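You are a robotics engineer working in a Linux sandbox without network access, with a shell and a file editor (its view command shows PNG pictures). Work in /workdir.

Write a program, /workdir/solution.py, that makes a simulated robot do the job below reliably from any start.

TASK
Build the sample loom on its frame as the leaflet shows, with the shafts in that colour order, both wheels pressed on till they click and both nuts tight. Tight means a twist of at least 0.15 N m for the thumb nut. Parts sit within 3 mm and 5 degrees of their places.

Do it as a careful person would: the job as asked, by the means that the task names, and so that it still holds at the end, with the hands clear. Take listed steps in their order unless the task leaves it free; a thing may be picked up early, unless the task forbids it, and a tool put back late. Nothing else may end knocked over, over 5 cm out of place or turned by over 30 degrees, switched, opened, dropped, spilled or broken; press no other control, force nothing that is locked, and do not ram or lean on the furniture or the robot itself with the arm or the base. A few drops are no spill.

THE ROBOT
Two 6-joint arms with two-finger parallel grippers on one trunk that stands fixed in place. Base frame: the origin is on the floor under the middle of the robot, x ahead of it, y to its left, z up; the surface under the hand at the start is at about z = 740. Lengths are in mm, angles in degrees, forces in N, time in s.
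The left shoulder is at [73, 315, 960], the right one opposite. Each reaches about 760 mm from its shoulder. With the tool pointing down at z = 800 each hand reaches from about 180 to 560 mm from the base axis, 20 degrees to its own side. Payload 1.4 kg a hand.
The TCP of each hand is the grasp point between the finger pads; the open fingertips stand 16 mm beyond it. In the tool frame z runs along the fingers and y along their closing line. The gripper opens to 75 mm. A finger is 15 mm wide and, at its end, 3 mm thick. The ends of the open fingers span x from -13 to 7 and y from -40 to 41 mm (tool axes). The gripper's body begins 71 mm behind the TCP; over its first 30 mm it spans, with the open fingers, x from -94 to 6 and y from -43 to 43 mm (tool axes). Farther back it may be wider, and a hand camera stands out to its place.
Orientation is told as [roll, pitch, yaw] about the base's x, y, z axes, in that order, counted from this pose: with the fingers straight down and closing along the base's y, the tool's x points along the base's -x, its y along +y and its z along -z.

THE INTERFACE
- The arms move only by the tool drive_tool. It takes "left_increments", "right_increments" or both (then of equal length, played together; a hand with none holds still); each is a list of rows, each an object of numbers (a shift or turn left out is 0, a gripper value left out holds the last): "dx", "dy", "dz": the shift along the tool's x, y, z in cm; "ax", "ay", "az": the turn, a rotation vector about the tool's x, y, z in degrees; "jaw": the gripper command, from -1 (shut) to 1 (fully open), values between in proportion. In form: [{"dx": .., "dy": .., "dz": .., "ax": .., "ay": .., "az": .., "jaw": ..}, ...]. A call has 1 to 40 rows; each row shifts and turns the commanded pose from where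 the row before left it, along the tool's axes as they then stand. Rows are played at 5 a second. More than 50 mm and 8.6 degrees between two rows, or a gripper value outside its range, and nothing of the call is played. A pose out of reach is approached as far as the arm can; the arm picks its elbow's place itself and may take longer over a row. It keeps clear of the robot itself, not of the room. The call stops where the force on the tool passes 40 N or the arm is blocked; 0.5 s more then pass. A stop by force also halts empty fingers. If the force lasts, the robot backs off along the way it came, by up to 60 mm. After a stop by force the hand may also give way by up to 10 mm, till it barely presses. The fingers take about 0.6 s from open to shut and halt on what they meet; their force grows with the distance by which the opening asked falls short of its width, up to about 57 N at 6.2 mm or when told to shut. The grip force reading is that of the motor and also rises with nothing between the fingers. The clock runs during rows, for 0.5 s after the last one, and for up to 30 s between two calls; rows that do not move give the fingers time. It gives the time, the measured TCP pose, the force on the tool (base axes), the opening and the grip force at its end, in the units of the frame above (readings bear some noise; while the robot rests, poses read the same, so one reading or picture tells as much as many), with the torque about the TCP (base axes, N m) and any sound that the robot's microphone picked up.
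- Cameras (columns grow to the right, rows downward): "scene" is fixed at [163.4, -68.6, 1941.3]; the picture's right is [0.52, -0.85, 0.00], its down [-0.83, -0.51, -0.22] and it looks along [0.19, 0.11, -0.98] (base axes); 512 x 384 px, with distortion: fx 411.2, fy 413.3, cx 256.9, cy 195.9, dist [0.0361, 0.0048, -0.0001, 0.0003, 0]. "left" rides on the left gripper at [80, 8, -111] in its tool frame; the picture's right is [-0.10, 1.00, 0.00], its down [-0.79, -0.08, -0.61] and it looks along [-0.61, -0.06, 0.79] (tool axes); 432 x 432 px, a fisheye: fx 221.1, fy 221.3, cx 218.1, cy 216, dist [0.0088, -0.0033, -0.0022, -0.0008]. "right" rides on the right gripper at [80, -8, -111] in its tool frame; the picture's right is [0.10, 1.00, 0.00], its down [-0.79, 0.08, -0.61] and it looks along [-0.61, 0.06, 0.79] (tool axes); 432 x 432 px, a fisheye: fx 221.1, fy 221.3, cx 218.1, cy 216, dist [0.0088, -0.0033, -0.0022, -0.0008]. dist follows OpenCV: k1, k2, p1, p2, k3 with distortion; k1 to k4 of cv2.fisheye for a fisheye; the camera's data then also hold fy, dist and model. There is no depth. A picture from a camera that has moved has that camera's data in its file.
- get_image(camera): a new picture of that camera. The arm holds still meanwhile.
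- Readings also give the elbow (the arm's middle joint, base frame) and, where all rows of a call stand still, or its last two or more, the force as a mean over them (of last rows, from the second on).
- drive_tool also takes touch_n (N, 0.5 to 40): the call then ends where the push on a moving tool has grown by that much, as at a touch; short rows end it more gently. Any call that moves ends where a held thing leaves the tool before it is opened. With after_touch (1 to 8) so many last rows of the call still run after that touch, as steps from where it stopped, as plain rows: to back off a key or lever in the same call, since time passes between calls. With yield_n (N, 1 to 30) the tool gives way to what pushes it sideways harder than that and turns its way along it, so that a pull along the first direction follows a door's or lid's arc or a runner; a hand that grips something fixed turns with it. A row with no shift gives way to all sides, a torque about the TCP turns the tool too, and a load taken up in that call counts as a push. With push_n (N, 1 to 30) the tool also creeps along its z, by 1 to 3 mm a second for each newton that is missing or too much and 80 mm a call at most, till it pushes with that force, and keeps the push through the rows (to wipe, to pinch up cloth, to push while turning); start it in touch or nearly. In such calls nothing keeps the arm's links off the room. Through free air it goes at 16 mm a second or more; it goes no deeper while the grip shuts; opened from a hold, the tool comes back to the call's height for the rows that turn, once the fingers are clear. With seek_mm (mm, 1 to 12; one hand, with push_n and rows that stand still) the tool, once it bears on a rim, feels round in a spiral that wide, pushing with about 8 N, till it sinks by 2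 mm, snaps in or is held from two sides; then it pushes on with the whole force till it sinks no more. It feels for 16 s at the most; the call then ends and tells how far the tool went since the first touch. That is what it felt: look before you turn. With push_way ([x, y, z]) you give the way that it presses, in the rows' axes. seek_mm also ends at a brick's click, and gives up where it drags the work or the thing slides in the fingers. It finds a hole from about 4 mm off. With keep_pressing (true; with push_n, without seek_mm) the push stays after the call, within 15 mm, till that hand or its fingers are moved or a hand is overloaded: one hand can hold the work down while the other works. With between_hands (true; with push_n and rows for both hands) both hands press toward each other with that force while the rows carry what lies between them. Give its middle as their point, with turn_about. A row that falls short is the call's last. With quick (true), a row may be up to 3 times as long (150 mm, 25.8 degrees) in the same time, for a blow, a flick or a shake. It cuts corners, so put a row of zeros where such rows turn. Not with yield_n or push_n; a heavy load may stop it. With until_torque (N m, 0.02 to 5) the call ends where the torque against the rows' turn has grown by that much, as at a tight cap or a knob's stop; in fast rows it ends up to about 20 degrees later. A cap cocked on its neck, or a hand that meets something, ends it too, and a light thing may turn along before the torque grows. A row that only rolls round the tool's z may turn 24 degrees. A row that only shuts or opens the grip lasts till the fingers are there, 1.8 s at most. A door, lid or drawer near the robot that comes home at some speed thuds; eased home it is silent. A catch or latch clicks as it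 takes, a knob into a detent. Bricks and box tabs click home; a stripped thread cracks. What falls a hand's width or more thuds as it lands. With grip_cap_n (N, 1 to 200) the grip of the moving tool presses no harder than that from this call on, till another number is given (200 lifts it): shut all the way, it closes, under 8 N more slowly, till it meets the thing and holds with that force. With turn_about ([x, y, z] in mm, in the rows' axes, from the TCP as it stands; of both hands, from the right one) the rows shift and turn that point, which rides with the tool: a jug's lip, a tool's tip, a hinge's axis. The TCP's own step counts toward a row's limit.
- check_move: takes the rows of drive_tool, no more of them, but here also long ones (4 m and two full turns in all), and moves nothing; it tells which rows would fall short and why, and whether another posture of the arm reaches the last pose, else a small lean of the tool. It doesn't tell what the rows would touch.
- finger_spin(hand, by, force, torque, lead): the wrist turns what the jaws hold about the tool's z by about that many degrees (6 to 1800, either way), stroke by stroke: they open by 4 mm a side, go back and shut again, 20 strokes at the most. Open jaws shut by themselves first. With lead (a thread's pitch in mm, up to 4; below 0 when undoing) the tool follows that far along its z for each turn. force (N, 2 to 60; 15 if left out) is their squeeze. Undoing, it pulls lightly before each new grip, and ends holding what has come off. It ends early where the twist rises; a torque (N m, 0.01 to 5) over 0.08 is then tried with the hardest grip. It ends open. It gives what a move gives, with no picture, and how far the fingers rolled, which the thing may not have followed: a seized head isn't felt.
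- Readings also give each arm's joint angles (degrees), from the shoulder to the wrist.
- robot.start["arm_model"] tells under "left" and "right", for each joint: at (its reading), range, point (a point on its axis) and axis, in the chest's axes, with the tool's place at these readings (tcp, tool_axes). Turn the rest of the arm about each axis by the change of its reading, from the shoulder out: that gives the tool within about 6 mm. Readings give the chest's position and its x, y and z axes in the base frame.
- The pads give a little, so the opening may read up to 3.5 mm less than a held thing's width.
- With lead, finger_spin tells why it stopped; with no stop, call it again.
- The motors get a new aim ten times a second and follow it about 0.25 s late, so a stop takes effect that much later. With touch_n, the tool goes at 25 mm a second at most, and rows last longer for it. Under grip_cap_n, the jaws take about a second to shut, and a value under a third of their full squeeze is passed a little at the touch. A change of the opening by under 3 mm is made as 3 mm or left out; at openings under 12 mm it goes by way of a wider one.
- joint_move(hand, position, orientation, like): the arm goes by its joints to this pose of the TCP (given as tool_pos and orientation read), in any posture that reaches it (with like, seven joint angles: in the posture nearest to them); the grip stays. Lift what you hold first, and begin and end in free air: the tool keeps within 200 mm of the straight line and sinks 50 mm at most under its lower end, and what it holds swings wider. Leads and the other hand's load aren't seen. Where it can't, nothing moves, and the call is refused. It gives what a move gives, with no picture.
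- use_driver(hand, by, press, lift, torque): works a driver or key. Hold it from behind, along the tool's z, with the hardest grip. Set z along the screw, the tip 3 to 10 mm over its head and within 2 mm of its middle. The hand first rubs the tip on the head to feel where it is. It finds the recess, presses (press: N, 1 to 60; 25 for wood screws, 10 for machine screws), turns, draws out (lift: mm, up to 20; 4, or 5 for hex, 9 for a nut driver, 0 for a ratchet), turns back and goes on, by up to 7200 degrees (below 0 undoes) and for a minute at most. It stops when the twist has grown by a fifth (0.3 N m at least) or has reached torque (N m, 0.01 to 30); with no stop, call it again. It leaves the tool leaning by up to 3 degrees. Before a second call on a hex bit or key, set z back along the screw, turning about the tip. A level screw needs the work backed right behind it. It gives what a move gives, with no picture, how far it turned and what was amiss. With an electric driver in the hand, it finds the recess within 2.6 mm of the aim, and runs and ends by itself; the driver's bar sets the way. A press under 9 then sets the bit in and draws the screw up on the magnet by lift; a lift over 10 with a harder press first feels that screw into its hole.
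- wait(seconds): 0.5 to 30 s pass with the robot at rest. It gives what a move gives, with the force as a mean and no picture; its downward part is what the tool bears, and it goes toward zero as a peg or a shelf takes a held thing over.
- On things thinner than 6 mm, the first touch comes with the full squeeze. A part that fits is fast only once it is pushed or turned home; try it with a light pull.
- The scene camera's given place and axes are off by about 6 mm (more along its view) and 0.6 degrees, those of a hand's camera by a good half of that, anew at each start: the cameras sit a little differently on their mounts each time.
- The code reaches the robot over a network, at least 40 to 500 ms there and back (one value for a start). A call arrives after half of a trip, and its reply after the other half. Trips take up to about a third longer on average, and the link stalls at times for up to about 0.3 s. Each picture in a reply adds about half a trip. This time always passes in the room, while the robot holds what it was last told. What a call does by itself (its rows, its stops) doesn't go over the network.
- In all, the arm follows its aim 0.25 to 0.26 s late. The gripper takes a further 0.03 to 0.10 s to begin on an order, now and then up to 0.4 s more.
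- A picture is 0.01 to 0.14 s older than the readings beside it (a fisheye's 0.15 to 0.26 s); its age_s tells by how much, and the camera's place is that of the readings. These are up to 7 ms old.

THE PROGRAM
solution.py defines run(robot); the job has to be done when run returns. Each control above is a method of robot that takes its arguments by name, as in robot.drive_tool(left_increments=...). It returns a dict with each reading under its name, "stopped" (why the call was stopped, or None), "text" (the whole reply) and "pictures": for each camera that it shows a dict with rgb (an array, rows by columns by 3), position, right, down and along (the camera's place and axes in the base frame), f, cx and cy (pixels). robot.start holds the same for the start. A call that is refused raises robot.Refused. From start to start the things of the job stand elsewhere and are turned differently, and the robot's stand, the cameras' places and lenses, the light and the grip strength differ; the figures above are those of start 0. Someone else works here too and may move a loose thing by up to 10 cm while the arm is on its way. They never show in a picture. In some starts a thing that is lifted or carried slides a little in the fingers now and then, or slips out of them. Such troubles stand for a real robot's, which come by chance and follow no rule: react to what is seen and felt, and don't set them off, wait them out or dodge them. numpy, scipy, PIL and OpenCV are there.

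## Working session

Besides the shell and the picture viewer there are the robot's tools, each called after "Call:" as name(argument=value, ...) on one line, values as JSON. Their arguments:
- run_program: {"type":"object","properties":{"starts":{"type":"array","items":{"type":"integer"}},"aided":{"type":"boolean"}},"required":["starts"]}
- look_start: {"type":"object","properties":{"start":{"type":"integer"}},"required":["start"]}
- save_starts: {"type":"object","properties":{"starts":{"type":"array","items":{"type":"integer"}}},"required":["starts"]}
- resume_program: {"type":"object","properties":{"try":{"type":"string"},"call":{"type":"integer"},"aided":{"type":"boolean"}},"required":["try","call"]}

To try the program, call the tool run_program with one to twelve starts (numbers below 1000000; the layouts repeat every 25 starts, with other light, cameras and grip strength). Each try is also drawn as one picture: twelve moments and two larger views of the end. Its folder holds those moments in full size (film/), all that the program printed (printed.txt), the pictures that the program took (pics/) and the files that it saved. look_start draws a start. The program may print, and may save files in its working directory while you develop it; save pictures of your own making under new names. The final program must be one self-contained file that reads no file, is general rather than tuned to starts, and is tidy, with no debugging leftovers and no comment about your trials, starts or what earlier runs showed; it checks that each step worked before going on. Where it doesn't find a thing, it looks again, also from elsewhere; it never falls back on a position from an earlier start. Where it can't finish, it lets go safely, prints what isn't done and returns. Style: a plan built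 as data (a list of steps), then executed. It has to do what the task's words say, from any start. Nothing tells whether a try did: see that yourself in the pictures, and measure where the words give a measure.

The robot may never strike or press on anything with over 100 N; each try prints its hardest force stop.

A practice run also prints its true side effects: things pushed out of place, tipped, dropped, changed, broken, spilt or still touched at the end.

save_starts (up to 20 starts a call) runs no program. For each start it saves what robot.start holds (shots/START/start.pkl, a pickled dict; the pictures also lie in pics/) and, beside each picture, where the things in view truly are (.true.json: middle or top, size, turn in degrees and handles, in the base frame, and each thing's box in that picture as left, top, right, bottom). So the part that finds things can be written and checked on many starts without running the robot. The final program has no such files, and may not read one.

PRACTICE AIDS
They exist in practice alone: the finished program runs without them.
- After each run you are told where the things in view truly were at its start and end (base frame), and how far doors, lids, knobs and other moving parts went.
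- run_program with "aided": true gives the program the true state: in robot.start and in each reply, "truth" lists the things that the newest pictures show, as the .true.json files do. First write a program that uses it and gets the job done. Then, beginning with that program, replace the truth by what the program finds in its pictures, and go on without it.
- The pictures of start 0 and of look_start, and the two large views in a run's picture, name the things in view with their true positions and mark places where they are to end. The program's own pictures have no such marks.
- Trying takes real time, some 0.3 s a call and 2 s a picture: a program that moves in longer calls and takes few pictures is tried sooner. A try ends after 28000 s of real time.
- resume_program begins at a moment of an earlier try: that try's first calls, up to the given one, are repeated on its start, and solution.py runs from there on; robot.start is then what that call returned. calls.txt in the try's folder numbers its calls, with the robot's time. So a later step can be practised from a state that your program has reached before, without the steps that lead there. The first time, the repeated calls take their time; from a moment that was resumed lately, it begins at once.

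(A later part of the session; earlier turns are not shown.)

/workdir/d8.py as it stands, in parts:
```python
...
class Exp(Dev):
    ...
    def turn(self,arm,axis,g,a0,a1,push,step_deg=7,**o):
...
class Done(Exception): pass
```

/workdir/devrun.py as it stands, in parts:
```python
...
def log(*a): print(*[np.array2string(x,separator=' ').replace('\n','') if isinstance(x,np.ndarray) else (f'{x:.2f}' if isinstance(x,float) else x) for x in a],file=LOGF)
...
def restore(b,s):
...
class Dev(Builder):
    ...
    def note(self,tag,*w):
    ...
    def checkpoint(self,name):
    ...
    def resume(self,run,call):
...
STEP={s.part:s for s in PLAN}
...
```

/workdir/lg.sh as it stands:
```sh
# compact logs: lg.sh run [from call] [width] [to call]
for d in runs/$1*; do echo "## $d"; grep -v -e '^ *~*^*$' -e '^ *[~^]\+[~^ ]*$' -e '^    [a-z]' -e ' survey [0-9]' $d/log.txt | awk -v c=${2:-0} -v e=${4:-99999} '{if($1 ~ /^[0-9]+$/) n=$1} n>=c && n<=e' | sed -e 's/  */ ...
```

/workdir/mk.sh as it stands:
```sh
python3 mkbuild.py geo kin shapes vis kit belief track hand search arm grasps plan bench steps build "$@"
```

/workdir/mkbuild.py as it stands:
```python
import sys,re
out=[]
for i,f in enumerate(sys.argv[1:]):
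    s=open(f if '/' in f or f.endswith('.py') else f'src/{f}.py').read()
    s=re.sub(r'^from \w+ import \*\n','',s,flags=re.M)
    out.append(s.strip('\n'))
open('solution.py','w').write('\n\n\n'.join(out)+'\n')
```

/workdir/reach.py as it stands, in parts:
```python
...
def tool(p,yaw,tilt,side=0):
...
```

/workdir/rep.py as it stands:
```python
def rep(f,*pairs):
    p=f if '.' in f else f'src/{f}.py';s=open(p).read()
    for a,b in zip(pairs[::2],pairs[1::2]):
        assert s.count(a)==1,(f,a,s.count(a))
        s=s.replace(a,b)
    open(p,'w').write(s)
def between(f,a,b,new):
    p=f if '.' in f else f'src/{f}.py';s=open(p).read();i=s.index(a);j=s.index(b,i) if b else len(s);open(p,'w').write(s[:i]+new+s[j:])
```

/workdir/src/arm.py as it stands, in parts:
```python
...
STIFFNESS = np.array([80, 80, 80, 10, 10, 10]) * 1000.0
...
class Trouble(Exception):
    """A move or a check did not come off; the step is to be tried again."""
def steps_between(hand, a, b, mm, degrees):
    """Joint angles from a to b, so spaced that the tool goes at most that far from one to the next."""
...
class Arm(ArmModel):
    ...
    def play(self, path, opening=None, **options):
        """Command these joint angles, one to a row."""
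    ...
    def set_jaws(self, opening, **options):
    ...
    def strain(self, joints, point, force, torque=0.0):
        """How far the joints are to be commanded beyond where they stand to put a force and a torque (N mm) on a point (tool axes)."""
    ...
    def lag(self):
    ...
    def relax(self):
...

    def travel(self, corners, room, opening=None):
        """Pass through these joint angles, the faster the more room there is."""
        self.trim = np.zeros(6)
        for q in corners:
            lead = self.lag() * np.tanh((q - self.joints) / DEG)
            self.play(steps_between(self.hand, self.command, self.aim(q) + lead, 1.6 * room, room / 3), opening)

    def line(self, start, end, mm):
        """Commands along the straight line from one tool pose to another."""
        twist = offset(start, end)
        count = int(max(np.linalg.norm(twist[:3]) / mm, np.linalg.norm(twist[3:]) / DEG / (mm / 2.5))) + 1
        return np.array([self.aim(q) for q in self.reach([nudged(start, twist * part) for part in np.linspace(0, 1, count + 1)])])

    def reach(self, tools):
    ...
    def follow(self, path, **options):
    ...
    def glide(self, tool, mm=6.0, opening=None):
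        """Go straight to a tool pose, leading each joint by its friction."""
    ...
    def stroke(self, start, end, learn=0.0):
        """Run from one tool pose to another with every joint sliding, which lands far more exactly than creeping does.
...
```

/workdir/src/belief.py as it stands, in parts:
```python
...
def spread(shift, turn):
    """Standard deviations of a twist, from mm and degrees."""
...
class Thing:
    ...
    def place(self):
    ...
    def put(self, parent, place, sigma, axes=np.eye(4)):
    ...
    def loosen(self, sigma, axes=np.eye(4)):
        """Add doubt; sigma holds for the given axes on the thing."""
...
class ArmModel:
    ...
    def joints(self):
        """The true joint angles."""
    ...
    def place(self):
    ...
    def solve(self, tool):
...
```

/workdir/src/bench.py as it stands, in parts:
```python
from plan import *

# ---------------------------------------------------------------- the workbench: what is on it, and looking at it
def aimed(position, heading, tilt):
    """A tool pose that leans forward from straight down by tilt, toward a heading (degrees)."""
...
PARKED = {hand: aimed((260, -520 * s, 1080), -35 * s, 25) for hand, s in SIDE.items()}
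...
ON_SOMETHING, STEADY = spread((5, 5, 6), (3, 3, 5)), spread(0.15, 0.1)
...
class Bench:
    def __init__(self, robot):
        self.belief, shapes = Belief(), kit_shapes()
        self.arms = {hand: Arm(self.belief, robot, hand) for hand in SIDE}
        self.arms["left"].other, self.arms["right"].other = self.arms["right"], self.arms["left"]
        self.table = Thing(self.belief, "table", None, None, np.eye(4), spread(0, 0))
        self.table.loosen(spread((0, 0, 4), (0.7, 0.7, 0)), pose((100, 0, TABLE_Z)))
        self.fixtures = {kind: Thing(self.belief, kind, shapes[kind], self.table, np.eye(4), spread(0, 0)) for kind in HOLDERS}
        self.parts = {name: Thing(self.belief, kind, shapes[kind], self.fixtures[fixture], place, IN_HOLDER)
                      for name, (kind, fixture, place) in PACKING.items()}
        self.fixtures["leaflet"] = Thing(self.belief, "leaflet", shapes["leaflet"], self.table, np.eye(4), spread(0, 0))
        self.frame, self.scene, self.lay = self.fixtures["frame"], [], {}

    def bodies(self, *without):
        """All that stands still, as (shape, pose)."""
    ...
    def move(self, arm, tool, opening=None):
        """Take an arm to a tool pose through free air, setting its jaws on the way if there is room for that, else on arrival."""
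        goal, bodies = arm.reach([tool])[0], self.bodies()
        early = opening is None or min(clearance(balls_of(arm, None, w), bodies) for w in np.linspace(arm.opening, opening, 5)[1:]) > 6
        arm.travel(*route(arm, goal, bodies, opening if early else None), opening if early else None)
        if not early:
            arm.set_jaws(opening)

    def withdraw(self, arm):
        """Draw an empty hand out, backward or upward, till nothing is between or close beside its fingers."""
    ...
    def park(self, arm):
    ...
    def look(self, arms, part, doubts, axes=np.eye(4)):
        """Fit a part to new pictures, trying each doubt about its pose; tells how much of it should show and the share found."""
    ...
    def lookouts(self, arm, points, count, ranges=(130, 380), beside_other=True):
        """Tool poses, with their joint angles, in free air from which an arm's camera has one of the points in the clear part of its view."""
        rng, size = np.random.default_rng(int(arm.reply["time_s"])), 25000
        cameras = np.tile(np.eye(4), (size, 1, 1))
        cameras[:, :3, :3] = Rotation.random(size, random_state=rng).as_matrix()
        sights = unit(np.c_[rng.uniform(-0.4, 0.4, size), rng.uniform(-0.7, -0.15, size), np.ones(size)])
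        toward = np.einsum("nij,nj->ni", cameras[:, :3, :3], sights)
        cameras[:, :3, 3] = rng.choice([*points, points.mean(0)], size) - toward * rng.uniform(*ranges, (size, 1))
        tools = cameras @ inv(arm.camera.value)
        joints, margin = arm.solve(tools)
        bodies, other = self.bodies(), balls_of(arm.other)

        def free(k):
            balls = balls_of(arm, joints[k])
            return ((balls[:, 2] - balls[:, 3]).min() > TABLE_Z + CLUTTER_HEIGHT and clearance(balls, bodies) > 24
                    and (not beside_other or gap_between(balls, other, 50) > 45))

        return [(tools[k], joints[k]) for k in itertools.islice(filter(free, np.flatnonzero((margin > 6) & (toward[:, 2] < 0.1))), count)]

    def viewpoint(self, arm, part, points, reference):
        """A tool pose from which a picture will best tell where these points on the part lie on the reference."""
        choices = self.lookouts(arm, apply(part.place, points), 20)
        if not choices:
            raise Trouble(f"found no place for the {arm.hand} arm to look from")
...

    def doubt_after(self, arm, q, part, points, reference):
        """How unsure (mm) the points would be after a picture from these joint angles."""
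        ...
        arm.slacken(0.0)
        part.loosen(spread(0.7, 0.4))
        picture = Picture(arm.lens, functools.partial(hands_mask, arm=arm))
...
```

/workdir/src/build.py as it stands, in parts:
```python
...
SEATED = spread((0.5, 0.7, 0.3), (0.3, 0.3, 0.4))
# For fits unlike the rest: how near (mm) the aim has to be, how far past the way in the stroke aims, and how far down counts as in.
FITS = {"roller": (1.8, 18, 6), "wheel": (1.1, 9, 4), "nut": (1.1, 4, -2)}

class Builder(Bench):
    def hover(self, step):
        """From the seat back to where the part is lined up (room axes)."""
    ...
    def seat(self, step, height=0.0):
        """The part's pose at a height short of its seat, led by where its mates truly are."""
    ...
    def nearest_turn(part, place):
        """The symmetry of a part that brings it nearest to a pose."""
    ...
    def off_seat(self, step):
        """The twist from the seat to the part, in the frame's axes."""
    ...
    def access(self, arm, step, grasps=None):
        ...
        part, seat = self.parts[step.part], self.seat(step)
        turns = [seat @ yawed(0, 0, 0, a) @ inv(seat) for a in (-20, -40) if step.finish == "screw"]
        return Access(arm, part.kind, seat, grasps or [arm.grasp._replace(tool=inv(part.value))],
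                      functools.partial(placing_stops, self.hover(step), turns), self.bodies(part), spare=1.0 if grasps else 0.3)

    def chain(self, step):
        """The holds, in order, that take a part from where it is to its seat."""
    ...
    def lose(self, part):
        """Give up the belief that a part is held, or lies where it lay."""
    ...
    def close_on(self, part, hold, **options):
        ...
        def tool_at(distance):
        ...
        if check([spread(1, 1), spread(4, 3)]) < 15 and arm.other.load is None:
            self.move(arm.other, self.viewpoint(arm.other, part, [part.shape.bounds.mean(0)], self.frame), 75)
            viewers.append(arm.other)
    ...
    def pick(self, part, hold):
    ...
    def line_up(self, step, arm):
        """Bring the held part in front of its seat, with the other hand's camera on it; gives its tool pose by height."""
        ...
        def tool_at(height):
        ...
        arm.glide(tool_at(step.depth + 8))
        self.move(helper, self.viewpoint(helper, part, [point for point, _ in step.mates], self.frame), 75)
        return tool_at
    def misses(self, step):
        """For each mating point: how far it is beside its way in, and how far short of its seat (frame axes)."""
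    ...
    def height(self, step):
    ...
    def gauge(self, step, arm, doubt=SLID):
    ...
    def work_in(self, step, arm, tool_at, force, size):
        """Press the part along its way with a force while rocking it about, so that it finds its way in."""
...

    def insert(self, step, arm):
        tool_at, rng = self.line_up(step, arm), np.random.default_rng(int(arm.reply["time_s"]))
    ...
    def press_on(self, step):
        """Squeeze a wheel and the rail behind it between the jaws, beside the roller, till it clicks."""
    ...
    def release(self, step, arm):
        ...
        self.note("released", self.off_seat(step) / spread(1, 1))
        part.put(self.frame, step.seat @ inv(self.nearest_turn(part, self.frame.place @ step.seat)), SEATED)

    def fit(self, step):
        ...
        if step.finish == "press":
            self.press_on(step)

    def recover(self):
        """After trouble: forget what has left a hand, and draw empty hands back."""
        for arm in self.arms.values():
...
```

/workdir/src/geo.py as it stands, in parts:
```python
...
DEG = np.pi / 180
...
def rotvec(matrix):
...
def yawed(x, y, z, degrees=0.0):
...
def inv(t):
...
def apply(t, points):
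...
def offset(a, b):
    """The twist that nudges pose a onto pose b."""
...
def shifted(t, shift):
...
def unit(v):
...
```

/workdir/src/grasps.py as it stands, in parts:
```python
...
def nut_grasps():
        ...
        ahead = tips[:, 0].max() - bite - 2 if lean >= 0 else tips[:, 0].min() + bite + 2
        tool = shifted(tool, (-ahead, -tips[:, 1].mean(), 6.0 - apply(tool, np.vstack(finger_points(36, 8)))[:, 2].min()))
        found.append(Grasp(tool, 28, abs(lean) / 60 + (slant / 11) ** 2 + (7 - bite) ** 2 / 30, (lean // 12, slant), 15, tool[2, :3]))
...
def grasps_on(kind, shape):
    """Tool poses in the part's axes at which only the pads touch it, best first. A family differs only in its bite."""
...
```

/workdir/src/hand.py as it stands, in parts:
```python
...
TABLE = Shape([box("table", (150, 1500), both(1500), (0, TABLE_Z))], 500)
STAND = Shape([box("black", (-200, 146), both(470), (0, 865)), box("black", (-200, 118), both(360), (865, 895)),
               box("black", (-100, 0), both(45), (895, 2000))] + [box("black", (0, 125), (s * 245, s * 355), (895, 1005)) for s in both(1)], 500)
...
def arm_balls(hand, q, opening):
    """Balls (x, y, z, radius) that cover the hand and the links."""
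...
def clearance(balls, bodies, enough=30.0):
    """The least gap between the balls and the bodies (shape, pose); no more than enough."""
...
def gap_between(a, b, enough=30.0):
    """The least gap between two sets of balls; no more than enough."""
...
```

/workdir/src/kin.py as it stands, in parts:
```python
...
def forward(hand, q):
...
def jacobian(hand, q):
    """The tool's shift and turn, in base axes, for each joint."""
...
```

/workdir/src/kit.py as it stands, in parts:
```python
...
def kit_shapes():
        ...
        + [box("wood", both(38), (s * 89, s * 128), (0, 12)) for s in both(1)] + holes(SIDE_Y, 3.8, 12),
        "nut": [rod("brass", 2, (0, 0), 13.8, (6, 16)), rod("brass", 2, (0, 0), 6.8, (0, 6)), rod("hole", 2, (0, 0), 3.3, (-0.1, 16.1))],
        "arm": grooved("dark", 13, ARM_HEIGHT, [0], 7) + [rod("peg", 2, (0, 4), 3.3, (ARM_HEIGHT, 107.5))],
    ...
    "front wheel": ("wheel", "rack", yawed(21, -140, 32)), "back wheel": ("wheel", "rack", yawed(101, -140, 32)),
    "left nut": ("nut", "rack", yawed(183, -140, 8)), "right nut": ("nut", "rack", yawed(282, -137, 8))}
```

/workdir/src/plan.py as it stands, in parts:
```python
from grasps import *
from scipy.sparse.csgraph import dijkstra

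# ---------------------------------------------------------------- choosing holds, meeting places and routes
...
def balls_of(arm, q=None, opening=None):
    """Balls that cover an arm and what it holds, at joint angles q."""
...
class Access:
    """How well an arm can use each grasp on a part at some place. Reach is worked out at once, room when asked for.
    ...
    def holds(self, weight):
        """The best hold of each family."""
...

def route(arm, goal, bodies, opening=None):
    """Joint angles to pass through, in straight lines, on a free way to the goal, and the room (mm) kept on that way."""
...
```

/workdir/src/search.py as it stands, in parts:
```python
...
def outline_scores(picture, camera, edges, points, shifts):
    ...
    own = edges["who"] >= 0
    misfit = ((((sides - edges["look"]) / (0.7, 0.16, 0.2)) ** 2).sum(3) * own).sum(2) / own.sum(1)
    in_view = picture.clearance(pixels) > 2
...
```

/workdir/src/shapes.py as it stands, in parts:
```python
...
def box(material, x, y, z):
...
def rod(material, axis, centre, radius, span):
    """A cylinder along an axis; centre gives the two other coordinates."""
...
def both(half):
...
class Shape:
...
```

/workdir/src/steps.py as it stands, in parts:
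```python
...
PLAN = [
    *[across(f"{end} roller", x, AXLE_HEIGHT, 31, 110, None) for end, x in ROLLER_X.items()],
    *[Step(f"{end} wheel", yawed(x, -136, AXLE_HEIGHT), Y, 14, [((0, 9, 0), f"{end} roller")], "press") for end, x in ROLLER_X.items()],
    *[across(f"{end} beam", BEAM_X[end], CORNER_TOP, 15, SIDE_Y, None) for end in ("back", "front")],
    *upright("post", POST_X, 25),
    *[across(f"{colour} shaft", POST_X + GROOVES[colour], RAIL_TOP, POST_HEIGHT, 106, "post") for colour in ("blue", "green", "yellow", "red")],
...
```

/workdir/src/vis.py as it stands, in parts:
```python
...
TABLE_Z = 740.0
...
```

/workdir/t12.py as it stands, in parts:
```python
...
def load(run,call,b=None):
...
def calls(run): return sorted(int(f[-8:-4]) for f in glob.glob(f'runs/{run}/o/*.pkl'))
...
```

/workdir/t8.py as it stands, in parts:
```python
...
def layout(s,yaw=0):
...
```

```bash
cd /workdir; cat > /tmp/e.py <<'E'
from rep import *
rep('kit','13.8, (6, 16)), rod("brass", 2, (0, 0), 6.8, (0, 6))','13.85, (7, 16)), rod("brass", 2, (0, 0), 6.8, (0, 7))')
rep('grasps','6.0 - apply(tool','6.5 - apply(tool')
rep('bench','choices = self.lookouts(arm, apply(part.place, points), 20)','choices = self.lookouts(arm, apply(part.place, points), 45 if part.kind == "nut" else 20)','part.loosen(spread(0.7, 0.4))','part.loosen(spread(1.2, 0.6))')
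rep('build','''        turns = [seat @ yawed(0, 0, 0, a) @ inv(seat) for a in (-20, -40) if step.finish == "screw"]
        return Access(arm, part.kind, seat, grasps or [arm.grasp._replace(tool=inv(part.value))],
                      functools.partial(placing_stops, self.hover(step), turns), self.bodies(part), spare=1.0 if grasps else 0.3)
''','''        turns = np.array([seat @ yawed(0, 0, 0, -a) @ inv(seat) for a in range(10, 150, 10)])

        def short_sweep(q):
            return (1 - np.cumprod(arm.solve(turns @ forward(arm.hand, q))[1] > 4)).sum() / 3

        return Access(arm, part.kind, seat, grasps or [arm.grasp._replace(tool=inv(part.value))],
                      functools.partial(placing_stops, self.hover(step), turns[1:2] if step.finish == "screw" else []), self.bodies(part),
                      short_sweep if step.finish == "screw" else None, spare=1.0 if grasps else 0.3)
''')
rep('search','/ own.sum(1)','/ np.maximum(own.sum(1), 1)')
E
PYTHONPATH=. python3 /tmp/e.py; cat > d9.py <<'E'
class Exp2(Exp):
    def insert(self,step,arm):
        nut=self.nut=arm.load;tool_at=self.line_up(step,arm);m=step.depth;arm.trim=np.zeros(6)
        for learn in (0.7,0.5,0.4,0.4,0.4):
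            arm.stroke(tool_at(m+29),tool_at(m+5),learn);aside,h=self.gauge(step,arm,STEADY)
            if aside<0.8: break
        aim=np.zeros(3)
        for k in range(7):
            arm.stroke(*(shifted(tool_at(h),aim) for h in (m+25,m-5)));log('down',*self.misses(step));aside,h=self.gauge(step,arm,STEADY)
            log('   tilt',self.off_seat(step)[3:]/DEG)
            if h[0]<m-1.2 or (k>2 and aside<0.6) or k==6: break
            aim-=0.7*self.frame.place[:3,:3]@self.misses(step)[0][0]
            arm.relax();arm.glide(tool_at(m+10),4.0)
        self.checkpoint('nut down')
        self.work_in(step,arm,tool_at,4.0,1.0);self.gauge(step,arm,STEADY)
        def axis(): return self.seat(step,max(self.height(step),0))
        g=inv(nut.value);ax=axis();ax=ax@inv(self.nearest_turn(nut,ax));a=0
        while a>-170 and arm.solve(ax@yawed(0,0,0,a-10)@g)[1]>4: a-=10
        for a0 in range(0,a,-30):
            self.turn(arm,ax,g,a0,max(a0-30,a),4.0,5);log('turned',max(a0-30,a),*self.misses(step),self.off_seat(step)[3:]/DEG)
        self.gauge(step,arm,STEADY);self.checkpoint('nut turned')
        h0=self.height(step);ax=axis();ax=ax@inv(self.nearest_turn(nut,ax))
        for f in (-1.5,-3):
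            self.turn(arm,ax,g,0,0.1,f);log('pull',f,*self.misses(step))
        self.gauge(step,arm,STEADY);raise Done()
def run(robot):
    b=Exp2(robot)
    try:
            b.resume('025_start250',156);p=b.parts['blue shaft'];arm=b.arms['left']
            h=min(Access(arm,p.kind,p.place,grasps_on(p.kind,p.shape),picking_stops,b.bodies(p)).holds(1),key=lambda h:h.cost)
            b.pick(p,h);b.move(arm,aimed((250,720,1020),50,25));b.lose(p);arm.set_jaws(75);b.checkpoint('blue gone')
            b.fit(STEP['left nut'])
    except Done: pass
    except Exception:
        log(traceback.format_exc())
E
sh mk.sh devrun.py d8.py d9.py; cat > /tmp/a.py <<'E'
import sys; sys.path.insert(0,'/workdir')
from t12 import *
b=Builder(R);restore(b,pickle.load(open('runs/027_start250/cp_172.pkl','rb')));t=time.time()
print([(h.arm.hand,h.cost,h.grasp.tool[:3,2:].T) for h in b.chain(STEP['left nut'])],time.time()-t)
E
python3 /tmp/a.py
```

```text
[('left', np.float64(4.337911775167401), array([[-0. , -0.5, -0.8],
       [ 0. ,  7.1, 23. ]]))] 3.321586847305298
```

Call:
resume_program(try="025_start250", call=156)

```text
start 250: the program ran to its end; ended at 388 s after 34 calls; force stops 0; side effects: sl heald blue on the floor; sl nut is still touched; picture: runs/028_start250/film.png
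truly, at the start (base frame, mm): heddle shaft middle [336.0, 327.0, 846.0], turned -90.0 degrees; heddle shaft middle [378.0, 327.0, 846.0], turned -90.0 degrees; heddle shaft middle [420.0, 327.0, 846.0], turned -90.0 degrees; heddle shaft middle [462.0, 327.0, 846.0], turned -90.0 degrees; reed middle [294.0, 327.0, 798.0], turned -90.0 degrees; castle post middle [540.0, 415.0, 848.0], turned -90.0 degrees; beater arm middle [540.0, 360.0, 818.0], turned -90.0 degrees; castle post middle [540.0, 250.0, 848.0], turned 90.0 degrees; apron roller middle [291.0, -337.0, 767.0], turned 180.0 degrees; cross beam middle [406.0, -330.0, 757.0], turned -90.0 degrees; apron roller middle [351.0, -337.0, 767.0], turned 180.0 degrees; cross beam middle [458.0, -330.0, 757.0], turned -90.0 degrees; beater cap middle [511.0, -330.0, 765.0], turned -90.0 degrees; castle top middle [584.0, -330.0, 764.0], turned -90.0 degrees; ratchet wheel middle [315.0, 187.0, 772.0], turned 0.0 degrees; thumb nut middle [477.0, 187.0, 756.0], turned -90.0 degrees
truly, at the end (base frame, mm): heddle shaft middle [336.0, 327.0, 846.0], turned -90.0 degrees; heddle shaft middle [378.0, 327.0, 846.0], turned -90.0 degrees; heddle shaft middle [420.0, 327.0, 846.0], turned -90.0 degrees; heddle shaft middle [207.0, 1405.0, 6.0], turned -80.0 degrees; reed middle [294.0, 327.0, 798.0], turned -90.0 degrees; castle post middle [450.0, 113.0, 887.0], turned -90.0 degrees; beater arm middle [540.0, 360.0, 818.0], turned -90.0 degrees; castle post middle [450.0, -113.0, 887.0], turned 90.0 degrees; beater arm middle [540.0, 305.0, 818.0], turned 90.0 degrees; apron roller middle [291.0, -336.0, 767.0], turned 180.0 degrees; cross beam middle [406.0, -330.0, 757.0], turned -90.0 degrees; apron roller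 middle [351.0, -336.0, 767.0], turned 180.0 degrees; cross beam middle [458.0, -330.0, 757.0], turned -90.0 degrees; beater cap middle [511.0, -330.0, 765.0], turned -90.0 degrees; castle top middle [449.0, 0.0, 966.0], turned -90.0 degrees; ratchet wheel middle [315.0, 187.0, 772.0], turned 0.0 degrees
```

```bash
cd /workdir; sh lg.sh 028 172 150 | cut -c1-120
```

```text
## runs/028_start250
 172 350s chain left c=4.3 p=[0 7 23] z=[-0 -0.5 -0.8] y=[1 -0 0] |
 176 361s look nut 1 share 0.93 seen 53 
 179 367s look nut 1 share 0.87 seen 53 
 180 372s closing [-0.5 -0.6 2.5 0.1 -0.2 0.2] [-0.1 -0.1 -0.1 -0 0.1 -0.1]
 184 377s look nut 1 share 0.73 seen 32 
 184 377s chain left c=0.0 p=[0 7 19] z=[0 -0.5 -0.9] y=[1 0 0] |
 189 386s look nut 1 share 0.77 seen 34 
Traceback (most recent call last):
<run_path>.Trouble: found no free way for the right arm
```

```bash
cd /workdir; cat > /tmp/e.py <<'E'
from rep import *
between('plan','def route(',None,'''class Router:
    """Finds a free way for an arm, as legs: each a list of joint angles and the room (mm) kept along it."""
    ROOMY = 27.0

    def __init__(self, arm, bodies, opening, rng):
        self.arm, self.bodies, self.opening, self.rng, self.other = arm, bodies, opening, rng, balls_of(arm.other)
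        self.ends, self.wish = [], self.ROOMY

    def gaps(self, q):
        """The room to each body, to the other arm, and above whatever may lie about on the table."""
        balls = balls_of(self.arm, q, self.opening)
        return np.array([*(clearance(balls, [body]) for body in self.bodies), gap_between(balls, self.other),
                         (balls[:, 2] - balls[:, 3]).min() - TABLE_Z - 30]).clip(None, 30)

    def free(self, q):
        """Whether there is the room wished for; less will do near an end that has less."""
        position = forward(self.arm.hand, q)[:3, 3]
        needed = [gaps - 1.5 + self.wish / 120 * max(np.linalg.norm(position - end) - 25, 0) for end, gaps in self.ends]
        return (self.gaps(q) >= np.min(needed, 0).clip(None, self.wish)).all()

    def advance(self, a, b):
        """The free part of the line from a to b, as steps."""
        return list(itertools.takewhile(self.free, steps_between(self.arm.hand, a, b, 14, 3.5)))

    def joined(self, a, b):
        steps = steps_between(self.arm.hand, a, b, 14, 3.5)
        return all(self.free(steps[i]) for i in self.rng.permutation(len(steps)))

    def escape(self, q):
        """Joint angles along a straight line from a tight spot to a roomier one."""
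        tool, least = forward(self.arm.hand, q), (self.gaps(q) - 1.5).clip(None, 12)
        best = -10 * min(self.gaps(q).min(), self.ROOMY), [q]
        for way in unit(np.array([Z, Z - tool[:3, 2], -tool[:3, 2], Z - 0.5 * X, Z - X])):
            path = [q]
            for distance in range(12, 220, 12):
                step, margin = self.arm.solve(shifted(tool, way * distance))
                gaps = self.gaps(step)
                if margin < 2.5 or (gaps < least).any() or distance - 10 * self.ROOMY > best[0]:
                    break
                path = path + [step]
                best = min(best, (distance - 10 * min(gaps.min(), self.ROOMY), path), key=lambda option: option[0])
        return best[1]

    def sample(self, a, b):
        """Joint angles somewhere near the line from a to b, mostly higher up."""
        while True:
            size = self.rng.uniform(0.15, 1)
            tool = forward(self.arm.hand, a + self.rng.choice([0, 1, self.rng.uniform()]) * (b - a) + self.rng.normal(size=6) * size * 0.4)
            q, margin = self.arm.solve(shifted(tool, self.rng.normal((0, 0, 130), 70) * size))
            if margin > 5:
                return q

    def connect(self, a, b, tries):
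        """Corners from a to b, by trees grown from both; None if they do not meet."""
        trees = [[a]], [[b]]

        def nearest(tree, q):
            return min(tree, key=lambda way: (way[-1] - q) ** 2 @ (4, 4, 3, 1.5, 1, 1))

        for k in range(tries):
            target = self.sample(a, b) if k else b
            way = nearest(trees[k % 2], target)
            steps = self.advance(way[-1], target)
            if steps:
                trees[k % 2].append(way + [steps[-1] if k == 0 else steps[len(steps) * 3 // 4]])
                way = trees[k % 2][-1]
                other = nearest(trees[1 - k % 2], way[-1])
                if self.joined(way[-1], other[-1]):
                    return self.shortened(other + way[::-1] if k % 2 else way + other[::-1])
        return None

    def shortened(self, corners):
        for k in range(len(corners) - 2, 0, -1):
            if self.joined(corners[k - 1], corners[k + 1]):
                del corners[k]
        for k in [*range(1, len(corners) - 1)] * 2:
            nearer = (corners[k - 1] + 2 * corners[k] + corners[k + 1]) / 4
            if self.joined(corners[k - 1], nearer) and self.joined(nearer, corners[k + 1]):
                corners[k] = nearer
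        return corners

    def legs(self, goal):
        start = self.arm.joints
        self.ends = [(forward(self.arm.hand, q)[:3, 3], self.gaps(q)) for q in (start, goal)]
        if self.joined(start, goal):
            return [([goal], self.wish)]
        out, back = self.escape(start), self.escape(goal)
        self.ends = [(forward(self.arm.hand, q)[:3, 3], self.gaps(q)) for q in (out[-1], back[-1])]
        for self.wish, tries in ((self.ROOMY, 150), (19, 200), (13, 400)):
            corners = self.connect(out[-1], back[-1], tries)
            if corners:
                legs = [(out[1:], 9), *(([q], self.wish) for q in corners[1:]), (back[-2::-1], 9)]
                return [leg for leg in legs if leg[0]]
        raise Trouble(f"found no free way for the {self.arm.hand} arm")
''')
rep('plan','from scipy.sparse.csgraph import dijkstra\n','')
between('arm','    def travel(','    def line(','''    def travel(self, legs, opening=None):
        """Pass along legs of joint angles, the faster the more room there is; go back from what holds the arm up."""
        self.trim = np.zeros(6)
        for corners, room in legs:
            corners = [self.joints, *corners]
            lead = self.lag() * np.tanh((corners[-1] - corners[0]) / DEG)
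            aims = [self.aim(q) for q in corners]
            path = [q for a, b in zip(aims, aims[1:]) for q in steps_between(self.hand, a, b, 1.4 * room, room / 3.6)]
            self.follow([q + lead for q in aims[:1] + path], opening=opening)
            if (np.abs(self.joints - corners[-1]) > 5 * DEG).any():
                self.follow(path[::-1] + aims[:1])
                raise Trouble(f"something held up the {self.hand} arm")

''')
rep('bench','arm.travel(*route(arm, goal, bodies, opening if early else None), opening if early else None)','arm.travel(Router(arm, bodies, opening if early else None, self.rng).legs(goal), opening if early else None)',
'self.frame, self.scene, self.lay = self.fixtures["frame"], [], {}','self.frame, self.scene, self.lay, self.rng = self.fixtures["frame"], [], {}, np.random.default_rng(0)',
'rng, size = np.random.default_rng(int(arm.reply["time_s"])), 25000','rng, size = self.rng, 25000')
rep('hand','''STAND = Shape([box("black", (-200, 146), both(470), (0, 865)), box("black", (-200, 118), both(360), (865, 895)),''','''STAND = Shape([box("black", (-200, 161), both(485), (0, 878)), box("black", (-200, 133), both(375), (878, 908)),''')
E
PYTHONPATH=. python3 /tmp/e.py; cat > t15.py <<'E'
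import sys; sys.path.insert(0,'/workdir')
from t12 import *
# routes between consecutive recorded states
n=0
for run in sys.argv[1:]:
  C=calls(run);b=Builder(R);res=[]
  S=[pickle.load(open(f'runs/{run}/o/{c:04d}.pkl','rb'))[0] for c in C]
  for c,s,s2 in zip(C,S,S[1:]):
    for h in ('left','right'):
      if s['arms'][h]['load']!=s2['arms'][h]['load'] or np.abs(s['arms'][h]['q']-s2['arms'][h]['q']).max()<0.35: continue
      restore(b,s2);arm=b.arms[h];goal=arm.joints.copy();op=arm.opening;q_other=arm.other.q
      if s['arms'][h]['load'] is None and s['arms'][arm.other.hand]['load'] is not None and np.abs(s['arms'][arm.other.hand]['q']-q_other).max()>0.3: arm.q=arm.solve(PARKED[h])[0]
      else: arm.q=s['arms'][h]['q']
      r=Router(arm,b.bodies(),None,b.rng)
      if min(r.gaps(arm.joints)[:-1].min(),r.gaps(goal)[:-1].min())<2: continue
      t=time.time()
      try: L=r.legs(goal);Q=[arm.joints]+[q for l in L for q in l[0]];res.append(f"{c}{h[0]}:{len(L)}/{r.wish:.0f}/{time.time()-t:.1f}s/{np.abs(np.diff(Q,axis=0)).max(1).sum()/np.abs(goal-arm.joints).max():.1f}x")
      except Trouble as e: res.append(f'{c}{h[0]}:FAIL{time.time()-t:.0f}')
  print(run,len(res),*[x for x in res if ':1/' not in x])
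E
ls runs | tr '\n' ' ' | cut -c1-900; python3 t15.py 025_start225 025_start250 027_start250
```

```text
003_start3 004_start3 005_start3 006_start3 007_start28 007_start3 008_start3 009_start3 010_start3 011_start0 011_start1 011_start12 011_start19 011_start21 011_start24 011_start5 011_start9 012_start0 013_start0 014_start0 015_start0 016_start0 017_start0 018_start0 019_start0 020_start0 021_start103 021_start25 021_start55 021_start75 022_start103 022_start25 022_start55 022_start75 023_start100 023_start104 023_start105 023_start111 023_start112 023_start50 024_start125 024_start136 024_start137 024_start150 024_start175 024_start200 025_start136 025_start137 025_start150 025_start225 025_start250 026_start137 027_start250 028_start250 
025_start225 35 40l:2/27/0.2s/1.1x 51l:4/27/0.8s/2.0x 65l:2/27/0.3s/1.0x 73l:2/27/0.5s/1.0x 76l:2/27/0.4s/1.0x
025_start250 23 40l:2/27/0.2s/1.1x 51l:5/27/1.9s/2.2x 78l:4/27/0.1s/1.2x 91l:5/27/0.9s/1.3x 116l:5/27/0.7s/1.3x 116r:2/27/0.1s/1.1x 130r:3/27/0.7s/1.4x 134l:3/27/0.4s/1.1x
027_start250 17 185l:5/27/0.5s/1.3x 191r:2/27/0.2s/1.0x 225r:3/27/0.5s/1.0x 236l:2/27/0.3s/1.7x 240l:3/27/0.2s/1.0x 244r:3/27/0.7s/1.3x 251l:3/27/0.4s/1.1x 251r:4/27/0.7s/1.2x 260l:2/27/0.2s/1.0x 268l:2/27/0.2s/1.3x 273r:3/27/0.4s/1.2x 286r:3/27/0.7s/1.2x
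```

```bash
cd /workdir; cat > /tmp/e.py <<'E'
from rep import *
between('bench','    def viewpoint(','    def doubt_after(','''    def watch(self, arm, part, points):
        """Take an arm's camera to where a picture will best tell how these points on the part lie on the frame."""
        choices = self.lookouts(arm, apply(part.place, points), 45 if part.kind == "nut" else 20)
        choices.sort(key=lambda choice: self.doubt_after(arm, choice[1], part, points, self.frame) + 0.004 * np.abs(choice[1] - arm.joints).sum())
        for tool, _ in choices[:3]:
            with contextlib.suppress(Trouble):
                return self.move(arm, tool, 75)
        raise Trouble(f"found no place for the {arm.hand} arm to look from")

''')
rep('bench','from plan import *\n','from plan import *\nimport contextlib\n')
rep('build','self.move(arm.other, self.viewpoint(arm.other, part, [part.shape.bounds.mean(0)], self.frame), 75)','self.watch(arm.other, part, [part.shape.bounds.mean(0)])',
'self.move(helper, self.viewpoint(helper, part, [point for point, _ in step.mates], self.frame), 75)','self.watch(helper, part, [point for point, _ in step.mates])')
E
PYTHONPATH=. python3 /tmp/e.py; sh mk.sh devrun.py d8.py d9.py; python3 -c "import solution"
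```

```text
(no output)
```

Call:
resume_program(try="025_start250", call=156)

```text
start 250: the program ran to its end; ended at 465 s after 79 calls; force stops 0; side effects: sl heald blue on the floor; sl nut is still touched; picture: runs/029_start250/film.png
truly, at the start (base frame, mm): heddle shaft middle [336.0, 327.0, 846.0], turned -90.0 degrees; heddle shaft middle [378.0, 327.0, 846.0], turned -90.0 degrees; heddle shaft middle [420.0, 327.0, 846.0], turned -90.0 degrees; heddle shaft middle [462.0, 327.0, 846.0], turned -90.0 degrees; reed middle [294.0, 327.0, 798.0], turned -90.0 degrees; castle post middle [540.0, 415.0, 848.0], turned -90.0 degrees; beater arm middle [540.0, 360.0, 818.0], turned -90.0 degrees; castle post middle [540.0, 250.0, 848.0], turned 90.0 degrees; apron roller middle [291.0, -337.0, 767.0], turned 180.0 degrees; cross beam middle [406.0, -330.0, 757.0], turned -90.0 degrees; apron roller middle [351.0, -337.0, 767.0], turned 180.0 degrees; cross beam middle [458.0, -330.0, 757.0], turned -90.0 degrees; beater cap middle [511.0, -330.0, 765.0], turned -90.0 degrees; castle top middle [584.0, -330.0, 764.0], turned -90.0 degrees; ratchet wheel middle [315.0, 187.0, 772.0], turned 0.0 degrees; thumb nut middle [477.0, 187.0, 756.0], turned -90.0 degrees
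truly, at the end (base frame, mm): heddle shaft middle [336.0, 327.0, 846.0], turned -90.0 degrees; heddle shaft middle [378.0, 327.0, 846.0], turned -90.0 degrees; heddle shaft middle [420.0, 327.0, 846.0], turned -90.0 degrees; heddle shaft middle [184.0, 1393.0, 6.0], turned -68.0 degrees; reed middle [294.0, 327.0, 798.0], turned -90.0 degrees; castle post middle [450.0, 112.0, 888.0], turned -90.0 degrees; castle post middle [450.0, -113.0, 888.0], turned 89.0 degrees; beater arm middle [540.0, 305.0, 818.0], turned 90.0 degrees; apron roller middle [291.0, -336.0, 767.0], turned 180.0 degrees; cross beam middle [406.0, -330.0, 757.0], turned -90.0 degrees; apron roller middle [351.0, -336.0, 767.0], turned 180.0 degrees; cross beam middle [458.0, -330.0, 757.0], turned -90.0 degrees; beater cap middle [511.0, -330.0, 765.0], turned -90.0 degrees; castle top middle [449.0, 0.0, 966.0], turned -90.0 degrees; ratchet wheel middle [315.0, 187.0, 772.0], turned 0.0 degrees; thumb nut middle [450.0, 111.0, 986.0], turned -84.0 degrees
```

```bash
cd /workdir; sh lg.sh 029 172 150 | cut -c1-120
```

```text
## runs/029_start250
 173 347s look blue 1 share 0.77 seen 192 
 >> drive_tool heard: thud, thud, thud
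=== blue gone call 177 t 357 real 50 cpu 4 dri 15/39/353 wai 3/3/4 get 3/4/0
 177 357s chain left c=4.3 p=[0 7 23] z=[-0 -0.5 -0.8] y=[1 -0 0] |
 182 370s look nut 1 share 0.93 seen 56 
 185 375s look nut 1 share 0.80 seen 53 
 187 384s closing [-0.4 0.6 -1.5 -0.3 0 -0 ] [-0 -0.2 -0.5 0.5 0.2 0 ]
 191 390s look nut 1 share 0.76 seen 31 
 191 390s chain left c=0.0 p=[0 8 24] z=[0 -0.5 -0.9] y=[1 0 0] |
 198 401s look nut 1 share 0.87 seen 33 
 207 422s look nut 2 share 0.78 seen 42 
 207 422s at [[0.3 -2 ]] [14.6]
 211 428s look nut 2 share 0.76 seen 46 
 211 428s at [[0.3 -1.1]] [15.6]
 215 434s look nut 2 share 0.76 seen 50 
 215 434s at [[0.3 -0.3]] [18.1]
down [[0.3 -0.4 0 ]] [6.7]
 219 440s look nut 2 share 0.68 seen 51 
 219 440s at [[0.3 -0.6]] [6.5]
 tilt [0.1 -0.4 0 ]
=== nut down call 219 t 440 real 161 cpu 14 dri 37/113/426 wai 11/14/14 get 15/20/0
 220 447s worked 4.00 [[-0.3 -0.4 0 ]] [5.9]
 223 448s look nut 2 share 0.63 seen 49 
 223 448s at [[-0.1 -0.9]] [6.2]
turned -30 [[-0.5 -0.6 0 ]] [5.6] [0.4 -0 -0 ]
turned -60 [[-0.4 -0.4 0 ]] [5.8] [0.4 -0 -0 ]
turned -90 [[-0 0 0]] [5.4] [0.3 0.2 -0 ]
turned -100 [[-0.4 -1 0 ]] [5.4] [0.2 0.1 -0 ]
 230 459s look nut 2 share 0.72 seen 47 
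 230 459s at [[0.1 -0.5]] [5.7]
=== nut turned call 230 t 459 real 198 cpu 15 dri 42/140/443 wai 13/18/16 get 19/25/0
pull -1.50 [[-0 -1.5 0 ]] [6.6]
pull -3 [[-0 -1.7 0 ]] [6.7]
 235 464s look nut 2 share 0.70 seen 45 
 235 464s at [[0.2 -0.7]] [6]
```

```bash
cd /workdir; cat > /tmp/e.py <<'E'
from rep import *
rep('build','"nut": (1.1, 4, -2)}','"nut": (0.9, 8, 3)}',
'''    def insert(self, step, arm):''','''    def turning(self, arm, step, tools, push):
        """Commands that take an arm through tool poses round a stud while it bears down on the nut."""
        joints = arm.reach(tools)
        heading, point = np.tanh(np.gradient(joints, axis=0) / (0.1 * DEG)), apply(inv(tools[0]), self.seat(step)[:3, 3])
        return [arm.aim(q) + arm.lag() * h + arm.strain(q, point, -Z * push) for q, h in zip(joints, heading)]

    def sweep(self, arm, step, tools):
        """The leading part of these tool poses round a stud that an arm can reach with room to spare."""
        (joints, margin), bodies = arm.solve(tools), self.bodies(self.parts[step.part])
        return tools[:next((k for k, q in enumerate(joints) if margin[k] < 3.5 or clearance(arm_balls(arm.hand, q, 42), bodies, 4) < 3), None)]

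    def start_thread(self, step, arm, tool_at):
        """Press a nut down its stud and give it a first turn; tells whether it is far enough on to stay."""
        self.work_in(step, arm, tool_at, 3.0, 0.5)
        seat, tool = self.seat(step), tool_at(self.height(step))
        tools = self.sweep(arm, step, np.array([seat @ yawed(0, 0, 0, -a) @ inv(seat) @ tool for a in range(0, 100, 5)]))
        if len(tools) > 2:
            arm.follow(self.turning(arm, step, tools, 3.0))
        self.gauge(step, arm)
        return self.height(step) < step.depth - 3

    def longest_sweep(self, step):
        """The arm that can turn a nut farthest in one stroke, and the tool poses of that stroke."""
        rings = self.seat(step, 1.0) @ np.array([yawed(0, 0, 0, -a) for a in range(0, 540, 6)])
        options = []
        for arm, grasp in itertools.product(self.arms.values(), grasps_on("nut", self.parts[step.part].shape)):
            if grasp.cost < 0.9 and grasp.family[1] == 0:
                tools = rings @ grasp.tool
                reached, above = (arm.solve(shifted(tools, Z * height))[1] > 4 for height in (0, 35))
                options += [(np.cumprod(reached[k:k + 30]).sum() - 6 * grasp.cost, 6 * grasp.cost, arm, tools[k:k + 30])
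                            for k in range(0, 60, 2) if above[k]]
        best = 3, None, None
        for bound, cost, arm, tools in sorted(options, key=lambda option: -option[0]):
            if bound > best[0]:
                tools = self.sweep(arm, step, tools)
                best = max(best, (len(tools) - cost, arm, tools), key=lambda option: option[0])
        if best[1] is None:
            raise Trouble("found no way to turn it")
        return best[1:]

    def screw_down(self, step):
        """Turn a nut stroke by stroke, with a grip that slips before the thread can strip, till the twist shows that it is tight."""
        nut, (arm, tools) = self.parts[step.part], self.longest_sweep(step)
        tools = inv(self.seat(step)) @ tools
        self.note("sweep", arm.hand, len(tools) * 6, tools[0, :3, 2])

        def twist_of_stroke():
            arm.follow(self.turning(arm, step, self.seat(step) @ tools, 1.5))
            force, torque = np.split(np.linalg.solve(jacobian(arm.hand, arm.joints).T, (arm.command - arm.q) * STIFFNESS), 2)
            twist = -(torque + np.cross(arm.place[:3, 3] - nut.place[:3, 3], force))[2] / 1000
            self.note("   stroke", twist, force, arm.reply[arm.hand + "_torque"][2], arm.opening, arm.reply[arm.hand + "_gripper_force"],
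                      offset(self.seat(step) @ tools[-1], arm.place) / spread(1, 1))
            arm.play([arm.q, arm.q], 42)
            return twist

        def swing_back():
            arm.follow(self.turning(arm, step, self.seat(step) @ tools[::-1], 0))

        self.park(arm.other)
        self.move(arm, self.seat(step, 35) @ tools[0], 42)
        self.look([arm], nut, [STEADY])
        arm.glide(self.seat(step) @ tools[0])
        idle, grip = twist_of_stroke(), 12
        for count in range(60):
            swing_back()
            arm.set_jaws(0, grip_cap_n=grip)
            twist = twist_of_stroke() - idle
            if count % 3 == 2 or twist > 0.15:
                self.look([arm], nut, [spread((0.2, 0.2, 1.0), 0.1)])
                self.note("nut at", *self.misses(step), arm.sounds[-2:])
            if twist > 0.15 or self.height(step) < 0.5:
                grip *= 1.3
            if grip > 80:
                break
        arm.set_jaws(42, grip_cap_n=200)
        self.withdraw(arm)

    def insert(self, step, arm):''',
'''        part.put(self.frame, step.seat @ inv(self.nearest_turn(part, self.frame.place @ step.seat)), SEATED)
''','''        if step.finish != "screw":
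            part.put(self.frame, step.seat @ inv(self.nearest_turn(part, self.frame.place @ step.seat)), SEATED)
''','''            self.press_on(step)
''','''            self.press_on(step)
        if step.finish == "screw":
            self.screw_down(step)
''')
E
PYTHONPATH=. python3 /tmp/e.py; cat > d9.py <<'E'
def run(robot):
    b=Dev(robot)
    try:
            b.resume('025_start250',156);p=b.parts['blue shaft'];arm=b.arms['left']
            h=min(Access(arm,p.kind,p.place,grasps_on(p.kind,p.shape),picking_stops,b.bodies(p)).holds(1),key=lambda h:h.cost)
            b.pick(p,h);b.move(arm,aimed((250,720,1020),50,25));b.lose(p);arm.set_jaws(75);b.checkpoint('blue gone')
            b.fit(STEP['left nut'])
    except Exception:
        log(traceback.format_exc())
E
sh mk.sh devrun.py d9.py; cat > /tmp/a.py <<'E'
import sys; sys.path.insert(0,'/workdir')
from t12 import *
for s in (0,1,2,11,14,16,24):
  b=layout(s)
  for st in PLAN[:15]: b.parts[st.part].put(b.frame,st.seat,spread(1,1))
  for n in ('left nut','right nut'):
    t=time.time();arm,T=b.longest_sweep(STEP[n]);print(s,b.frame.place[:2,3],n,arm.hand,len(T)*6,T[0,:3,2],round(time.time()-t,1))
E
python3 /tmp/a.py
```

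```text
0 [432.   0.] left nut left 138 [ 0.4  0.3 -0.8] 0.1
0 [432.   0.] right nut right 150 [-0.1  0.7 -0.7] 0.0
1 [482. -50.] left nut left 120 [ 0.6  0.3 -0.8] 0.1
1 [482. -50.] right nut right 144 [ 0.1  0.7 -0.7] 0.0
2 [ 482. -100.] left nut left 96 [ 0.7  0.  -0.7] 0.2
2 [ 482. -100.] right nut right 138 [ 0.2  0.6 -0.8] 0.0
11 [ 482. -150.] left nut right 102 [ 0.2  0.6 -0.8] 0.2
11 [ 482. -150.] right nut right 144 [ 0.2  0.6 -0.8] 0.0
14 [482. -50.] left nut left 120 [ 0.6  0.3 -0.8] 0.1
14 [482. -50.] right nut right 144 [ 0.1  0.7 -0.7] 0.0
16 [ 432. -150.] left nut right 138 [-0.1  0.6 -0.8] 0.2
16 [ 432. -150.] right nut right 150 [ 0.1  0.4 -0.9] 0.0
24 [ 382. -150.] left nut right 138 [-0.1  0.5 -0.8] 0.2
24 [ 382. -150.] right nut right 162 [ 0.1  0.3 -1. ] 0.0
```

Call:
resume_program(try="025_start250", call=156)

```text
start 250: the program ran to its end; ended at 619 s after 132 calls; force stops 0; side effects: sl heald blue on the floor; picture: runs/030_start250/film.png
truly, at the start (base frame, mm): heddle shaft middle [336.0, 327.0, 846.0], turned -90.0 degrees; heddle shaft middle [378.0, 327.0, 846.0], turned -90.0 degrees; heddle shaft middle [420.0, 327.0, 846.0], turned -90.0 degrees; heddle shaft middle [462.0, 327.0, 846.0], turned -90.0 degrees; reed middle [294.0, 327.0, 798.0], turned -90.0 degrees; castle post middle [540.0, 415.0, 848.0], turned -90.0 degrees; beater arm middle [540.0, 360.0, 818.0], turned -90.0 degrees; castle post middle [540.0, 250.0, 848.0], turned 90.0 degrees; apron roller middle [291.0, -337.0, 767.0], turned 180.0 degrees; cross beam middle [406.0, -330.0, 757.0], turned -90.0 degrees; apron roller middle [351.0, -337.0, 767.0], turned 180.0 degrees; cross beam middle [458.0, -330.0, 757.0],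 turned -90.0 degrees; beater cap middle [511.0, -330.0, 765.0], turned -90.0 degrees; castle top middle [584.0, -330.0, 764.0], turned -90.0 degrees; ratchet wheel middle [315.0, 187.0, 772.0], turned 0.0 degrees; thumb nut middle [477.0, 187.0, 756.0], turned -90.0 degrees
truly, at the end (base frame, mm): heddle shaft middle [336.0, 327.0, 846.0], turned -90.0 degrees; heddle shaft middle [378.0, 327.0, 846.0], turned -90.0 degrees; heddle shaft middle [420.0, 327.0, 846.0], turned -90.0 degrees; heddle shaft middle [135.0, 1410.0, 6.0], turned -40.0 degrees; reed middle [294.0, 327.0, 798.0], turned -90.0 degrees; castle post middle [450.0, 113.0, 887.0], turned -91.0 degrees; castle post middle [450.0, -113.0, 887.0], turned 89.0 degrees; beater arm middle [540.0, 305.0, 818.0], turned 90.0 degrees; apron roller middle [291.0, -336.0, 767.0], turned 180.0 degrees; cross beam middle [406.0, -330.0, 757.0], turned -90.0 degrees; apron roller middle [351.0, -336.0, 767.0], turned 180.0 degrees; cross beam middle [458.0, -330.0, 757.0], turned -90.0 degrees; beater cap middle [511.0, -330.0, 765.0], turned -90.0 degrees; castle top middle [449.0, 0.0, 966.0], turned -90.0 degrees; ratchet wheel middle [315.0, 187.0, 772.0], turned 0.0 degrees; thumb nut middle [450.0, 113.0, 982.0], turned 175.0 degrees
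```

```bash
cd /workdir; sh lg.sh 030 190 150 | grep -v ' look ' | cut -c1-120
```

```text
## runs/030_start250
 191 390s chain left c=0.0 p=[-0 8 23] z=[0 -0.5 -0.9] y=[1 -0 0] |
 204 416s at [[0.1 -1.7]] [15.3]
 208 422s at [[1.6 -0.7]] [19]
 212 428s at [[-0.2 -0.3]] [18.7]
 213 433s entered [[0.4 -0.1 0 ]] [6.7]
 214 439s worked 3.00 [[0.6 0.1 0 ]] [6.4]
 218 445s at [[0.6 -1.1]] [5.7]
 224 452s released [-0.5 1.1 5.9 -0.5 0.1 -0 ]
 224 452s sweep left 138 [0.4 0.3 -0.8]
 233 475s stroke 1.42 [11.6 -1.1 5.4] 0.02 41.80 0.10 [5.4 -1.2 3.1 0.6 1 -1.1]
 237 489s stroke 2.13 [18.2 -2.2 8.2] 0.04 27.30 14.40 [0.9 0.4 1.3 -0.2 0.5 -0.1]
 240 492s nut at [[0.1 0.4 0 ]] [5.2] ['thud', 'thud']
 243 505s stroke 1.07 [8.4 -0.5 3 ] 0.07 27.30 12.90 [1.6 0.5 1.8 0.1 0.6 -0.4]
 247 519s stroke 3.59 [30.5 -4.7 15.3] 0.04 26.80 13.20 [1.9 0.1 1.2 -0.4 0.4 -0.4]
 250 522s nut at [[-0.1 0.4 0 ]] [4.6] ['thud', 'thud']
 253 536s stroke 1.89 [15.4 -1.7 7.1] 0.04 27.30 16.70 [1 0.6 2.3 -0 0.3 -0.4]
 256 538s nut at [[-0 0.4 0 ]] [4.3] ['thud', 'thud']
 259 552s stroke 2.65 [22.3 -3.1 11 ] 0.03 26.40 27.40 [0.3 0.2 2.5 -0.1 -0.1 -0.3]
 262 554s nut at [[-0.3 0.5 0 ]] [4.1] ['thud', 'thud']
 265 567s stroke 4.15 [36 -5.1 18.3] 0.04 26.80 32.30 [0.6 -0.8 2.2 -0.4 0.4 -0.3]
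 268 570s nut at [[-0.3 0.5 0 ]] [3.8] ['thud', 'thud']
 271 583s stroke 4.55 [39.2 -5.8 20.7] 0.04 26.80 41.50 [3.4 0.1 3.4 -0.5 0.8 -0.5]
 274 585s nut at [[-0.3 0.6 0 ]] [3.4] ['thud', 'thud']
 277 598s stroke 5.76 [49.1 -7.9 25.9] 0.06 26.40 57.40 [2.2 -0.2 2.1 -0.8 0.2 -0.5]
 280 600s nut at [[-0.2 0.7 0 ]] [2.9] ['thud', 'thud']
 283 613s stroke 4.49 [38.7 -6 20.2] 0.01 26.80 57.20 [1.9 -0 2.4 -0.5 0.3 -0.3]
 286 616s nut at [[-0.1 0.8 0 ]] [2.5] ['thud', 'thud']
```

```bash
cd /workdir; cat > d9.py <<'E'
def run(robot):
    b=Dev(robot)
    try:
        restore(b,pickle.load(open('/workdir/runs/030_start250/o/0286.pkl','rb'))[0]);b.R.n=286
        step=STEP['left nut'];nut=b.parts['left nut'];arm,tools=b.longest_sweep(step);tools=inv(b.seat(step))@tools;n=len(tools)
        def rep(tag):
            r=arm.reply;F=np.array(r['left_wrist_force']);T=np.array(r['left_torque']);lever=(arm.place[:3,3]-nut.place[:3,3])/1000
            ax=jacobian('left',arm.joints);lag=arm.command-arm.q
            w=ax.T@np.r_[np.cross(Z,-lever*1000)*0,Z*1000]/STIFFNESS
            log(tag,'T',T*100,'F',F,'Tz',float(T[2]+np.cross(lever,F)[2]),'lag',lag/DEG*10,arm.opening,r['left_gripper_force'],*([w/DEG] if k==-1 else []))
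        grip=12;tight=0
        for k in range(-1,24):
            back=b.turning(arm,step,b.seat(step)@tools[::-1],0);arm.follow(back,opening=42)
            path=b.turning(arm,step,b.seat(step)@tools,1.5)
            if k>=0: arm.set_jaws(0,grip_cap_n=grip)
            arm.follow(path[:n//2]);rep(f'{k} mid');mid=arm.reply['left_torque'][2]
            arm.follow(path[n//2:]);rep(f'{k} end')
            if k==-1: idle=mid
            arm.play([arm.q,arm.q],42)
            if k%3==2 or tight: b.look([arm],nut,[spread((0.2,0.2,1.0),0.1)]);log('nut at',*b.misses(step),b.frame.place[:2,3],rotvec(b.frame.place[:3,:3])[2]/DEG)
            if abs(mid-idle)>0.15 or (k>9):
                tight+=1;grip=(12,12,17,24,34,200,200)[tight]
                if tight==6: break
        arm.set_jaws(42,grip_cap_n=200);b.withdraw(arm)
    except Exception:
        log(traceback.format_exc())
E
sh mk.sh devrun.py d9.py
```

```text
(no output)
```

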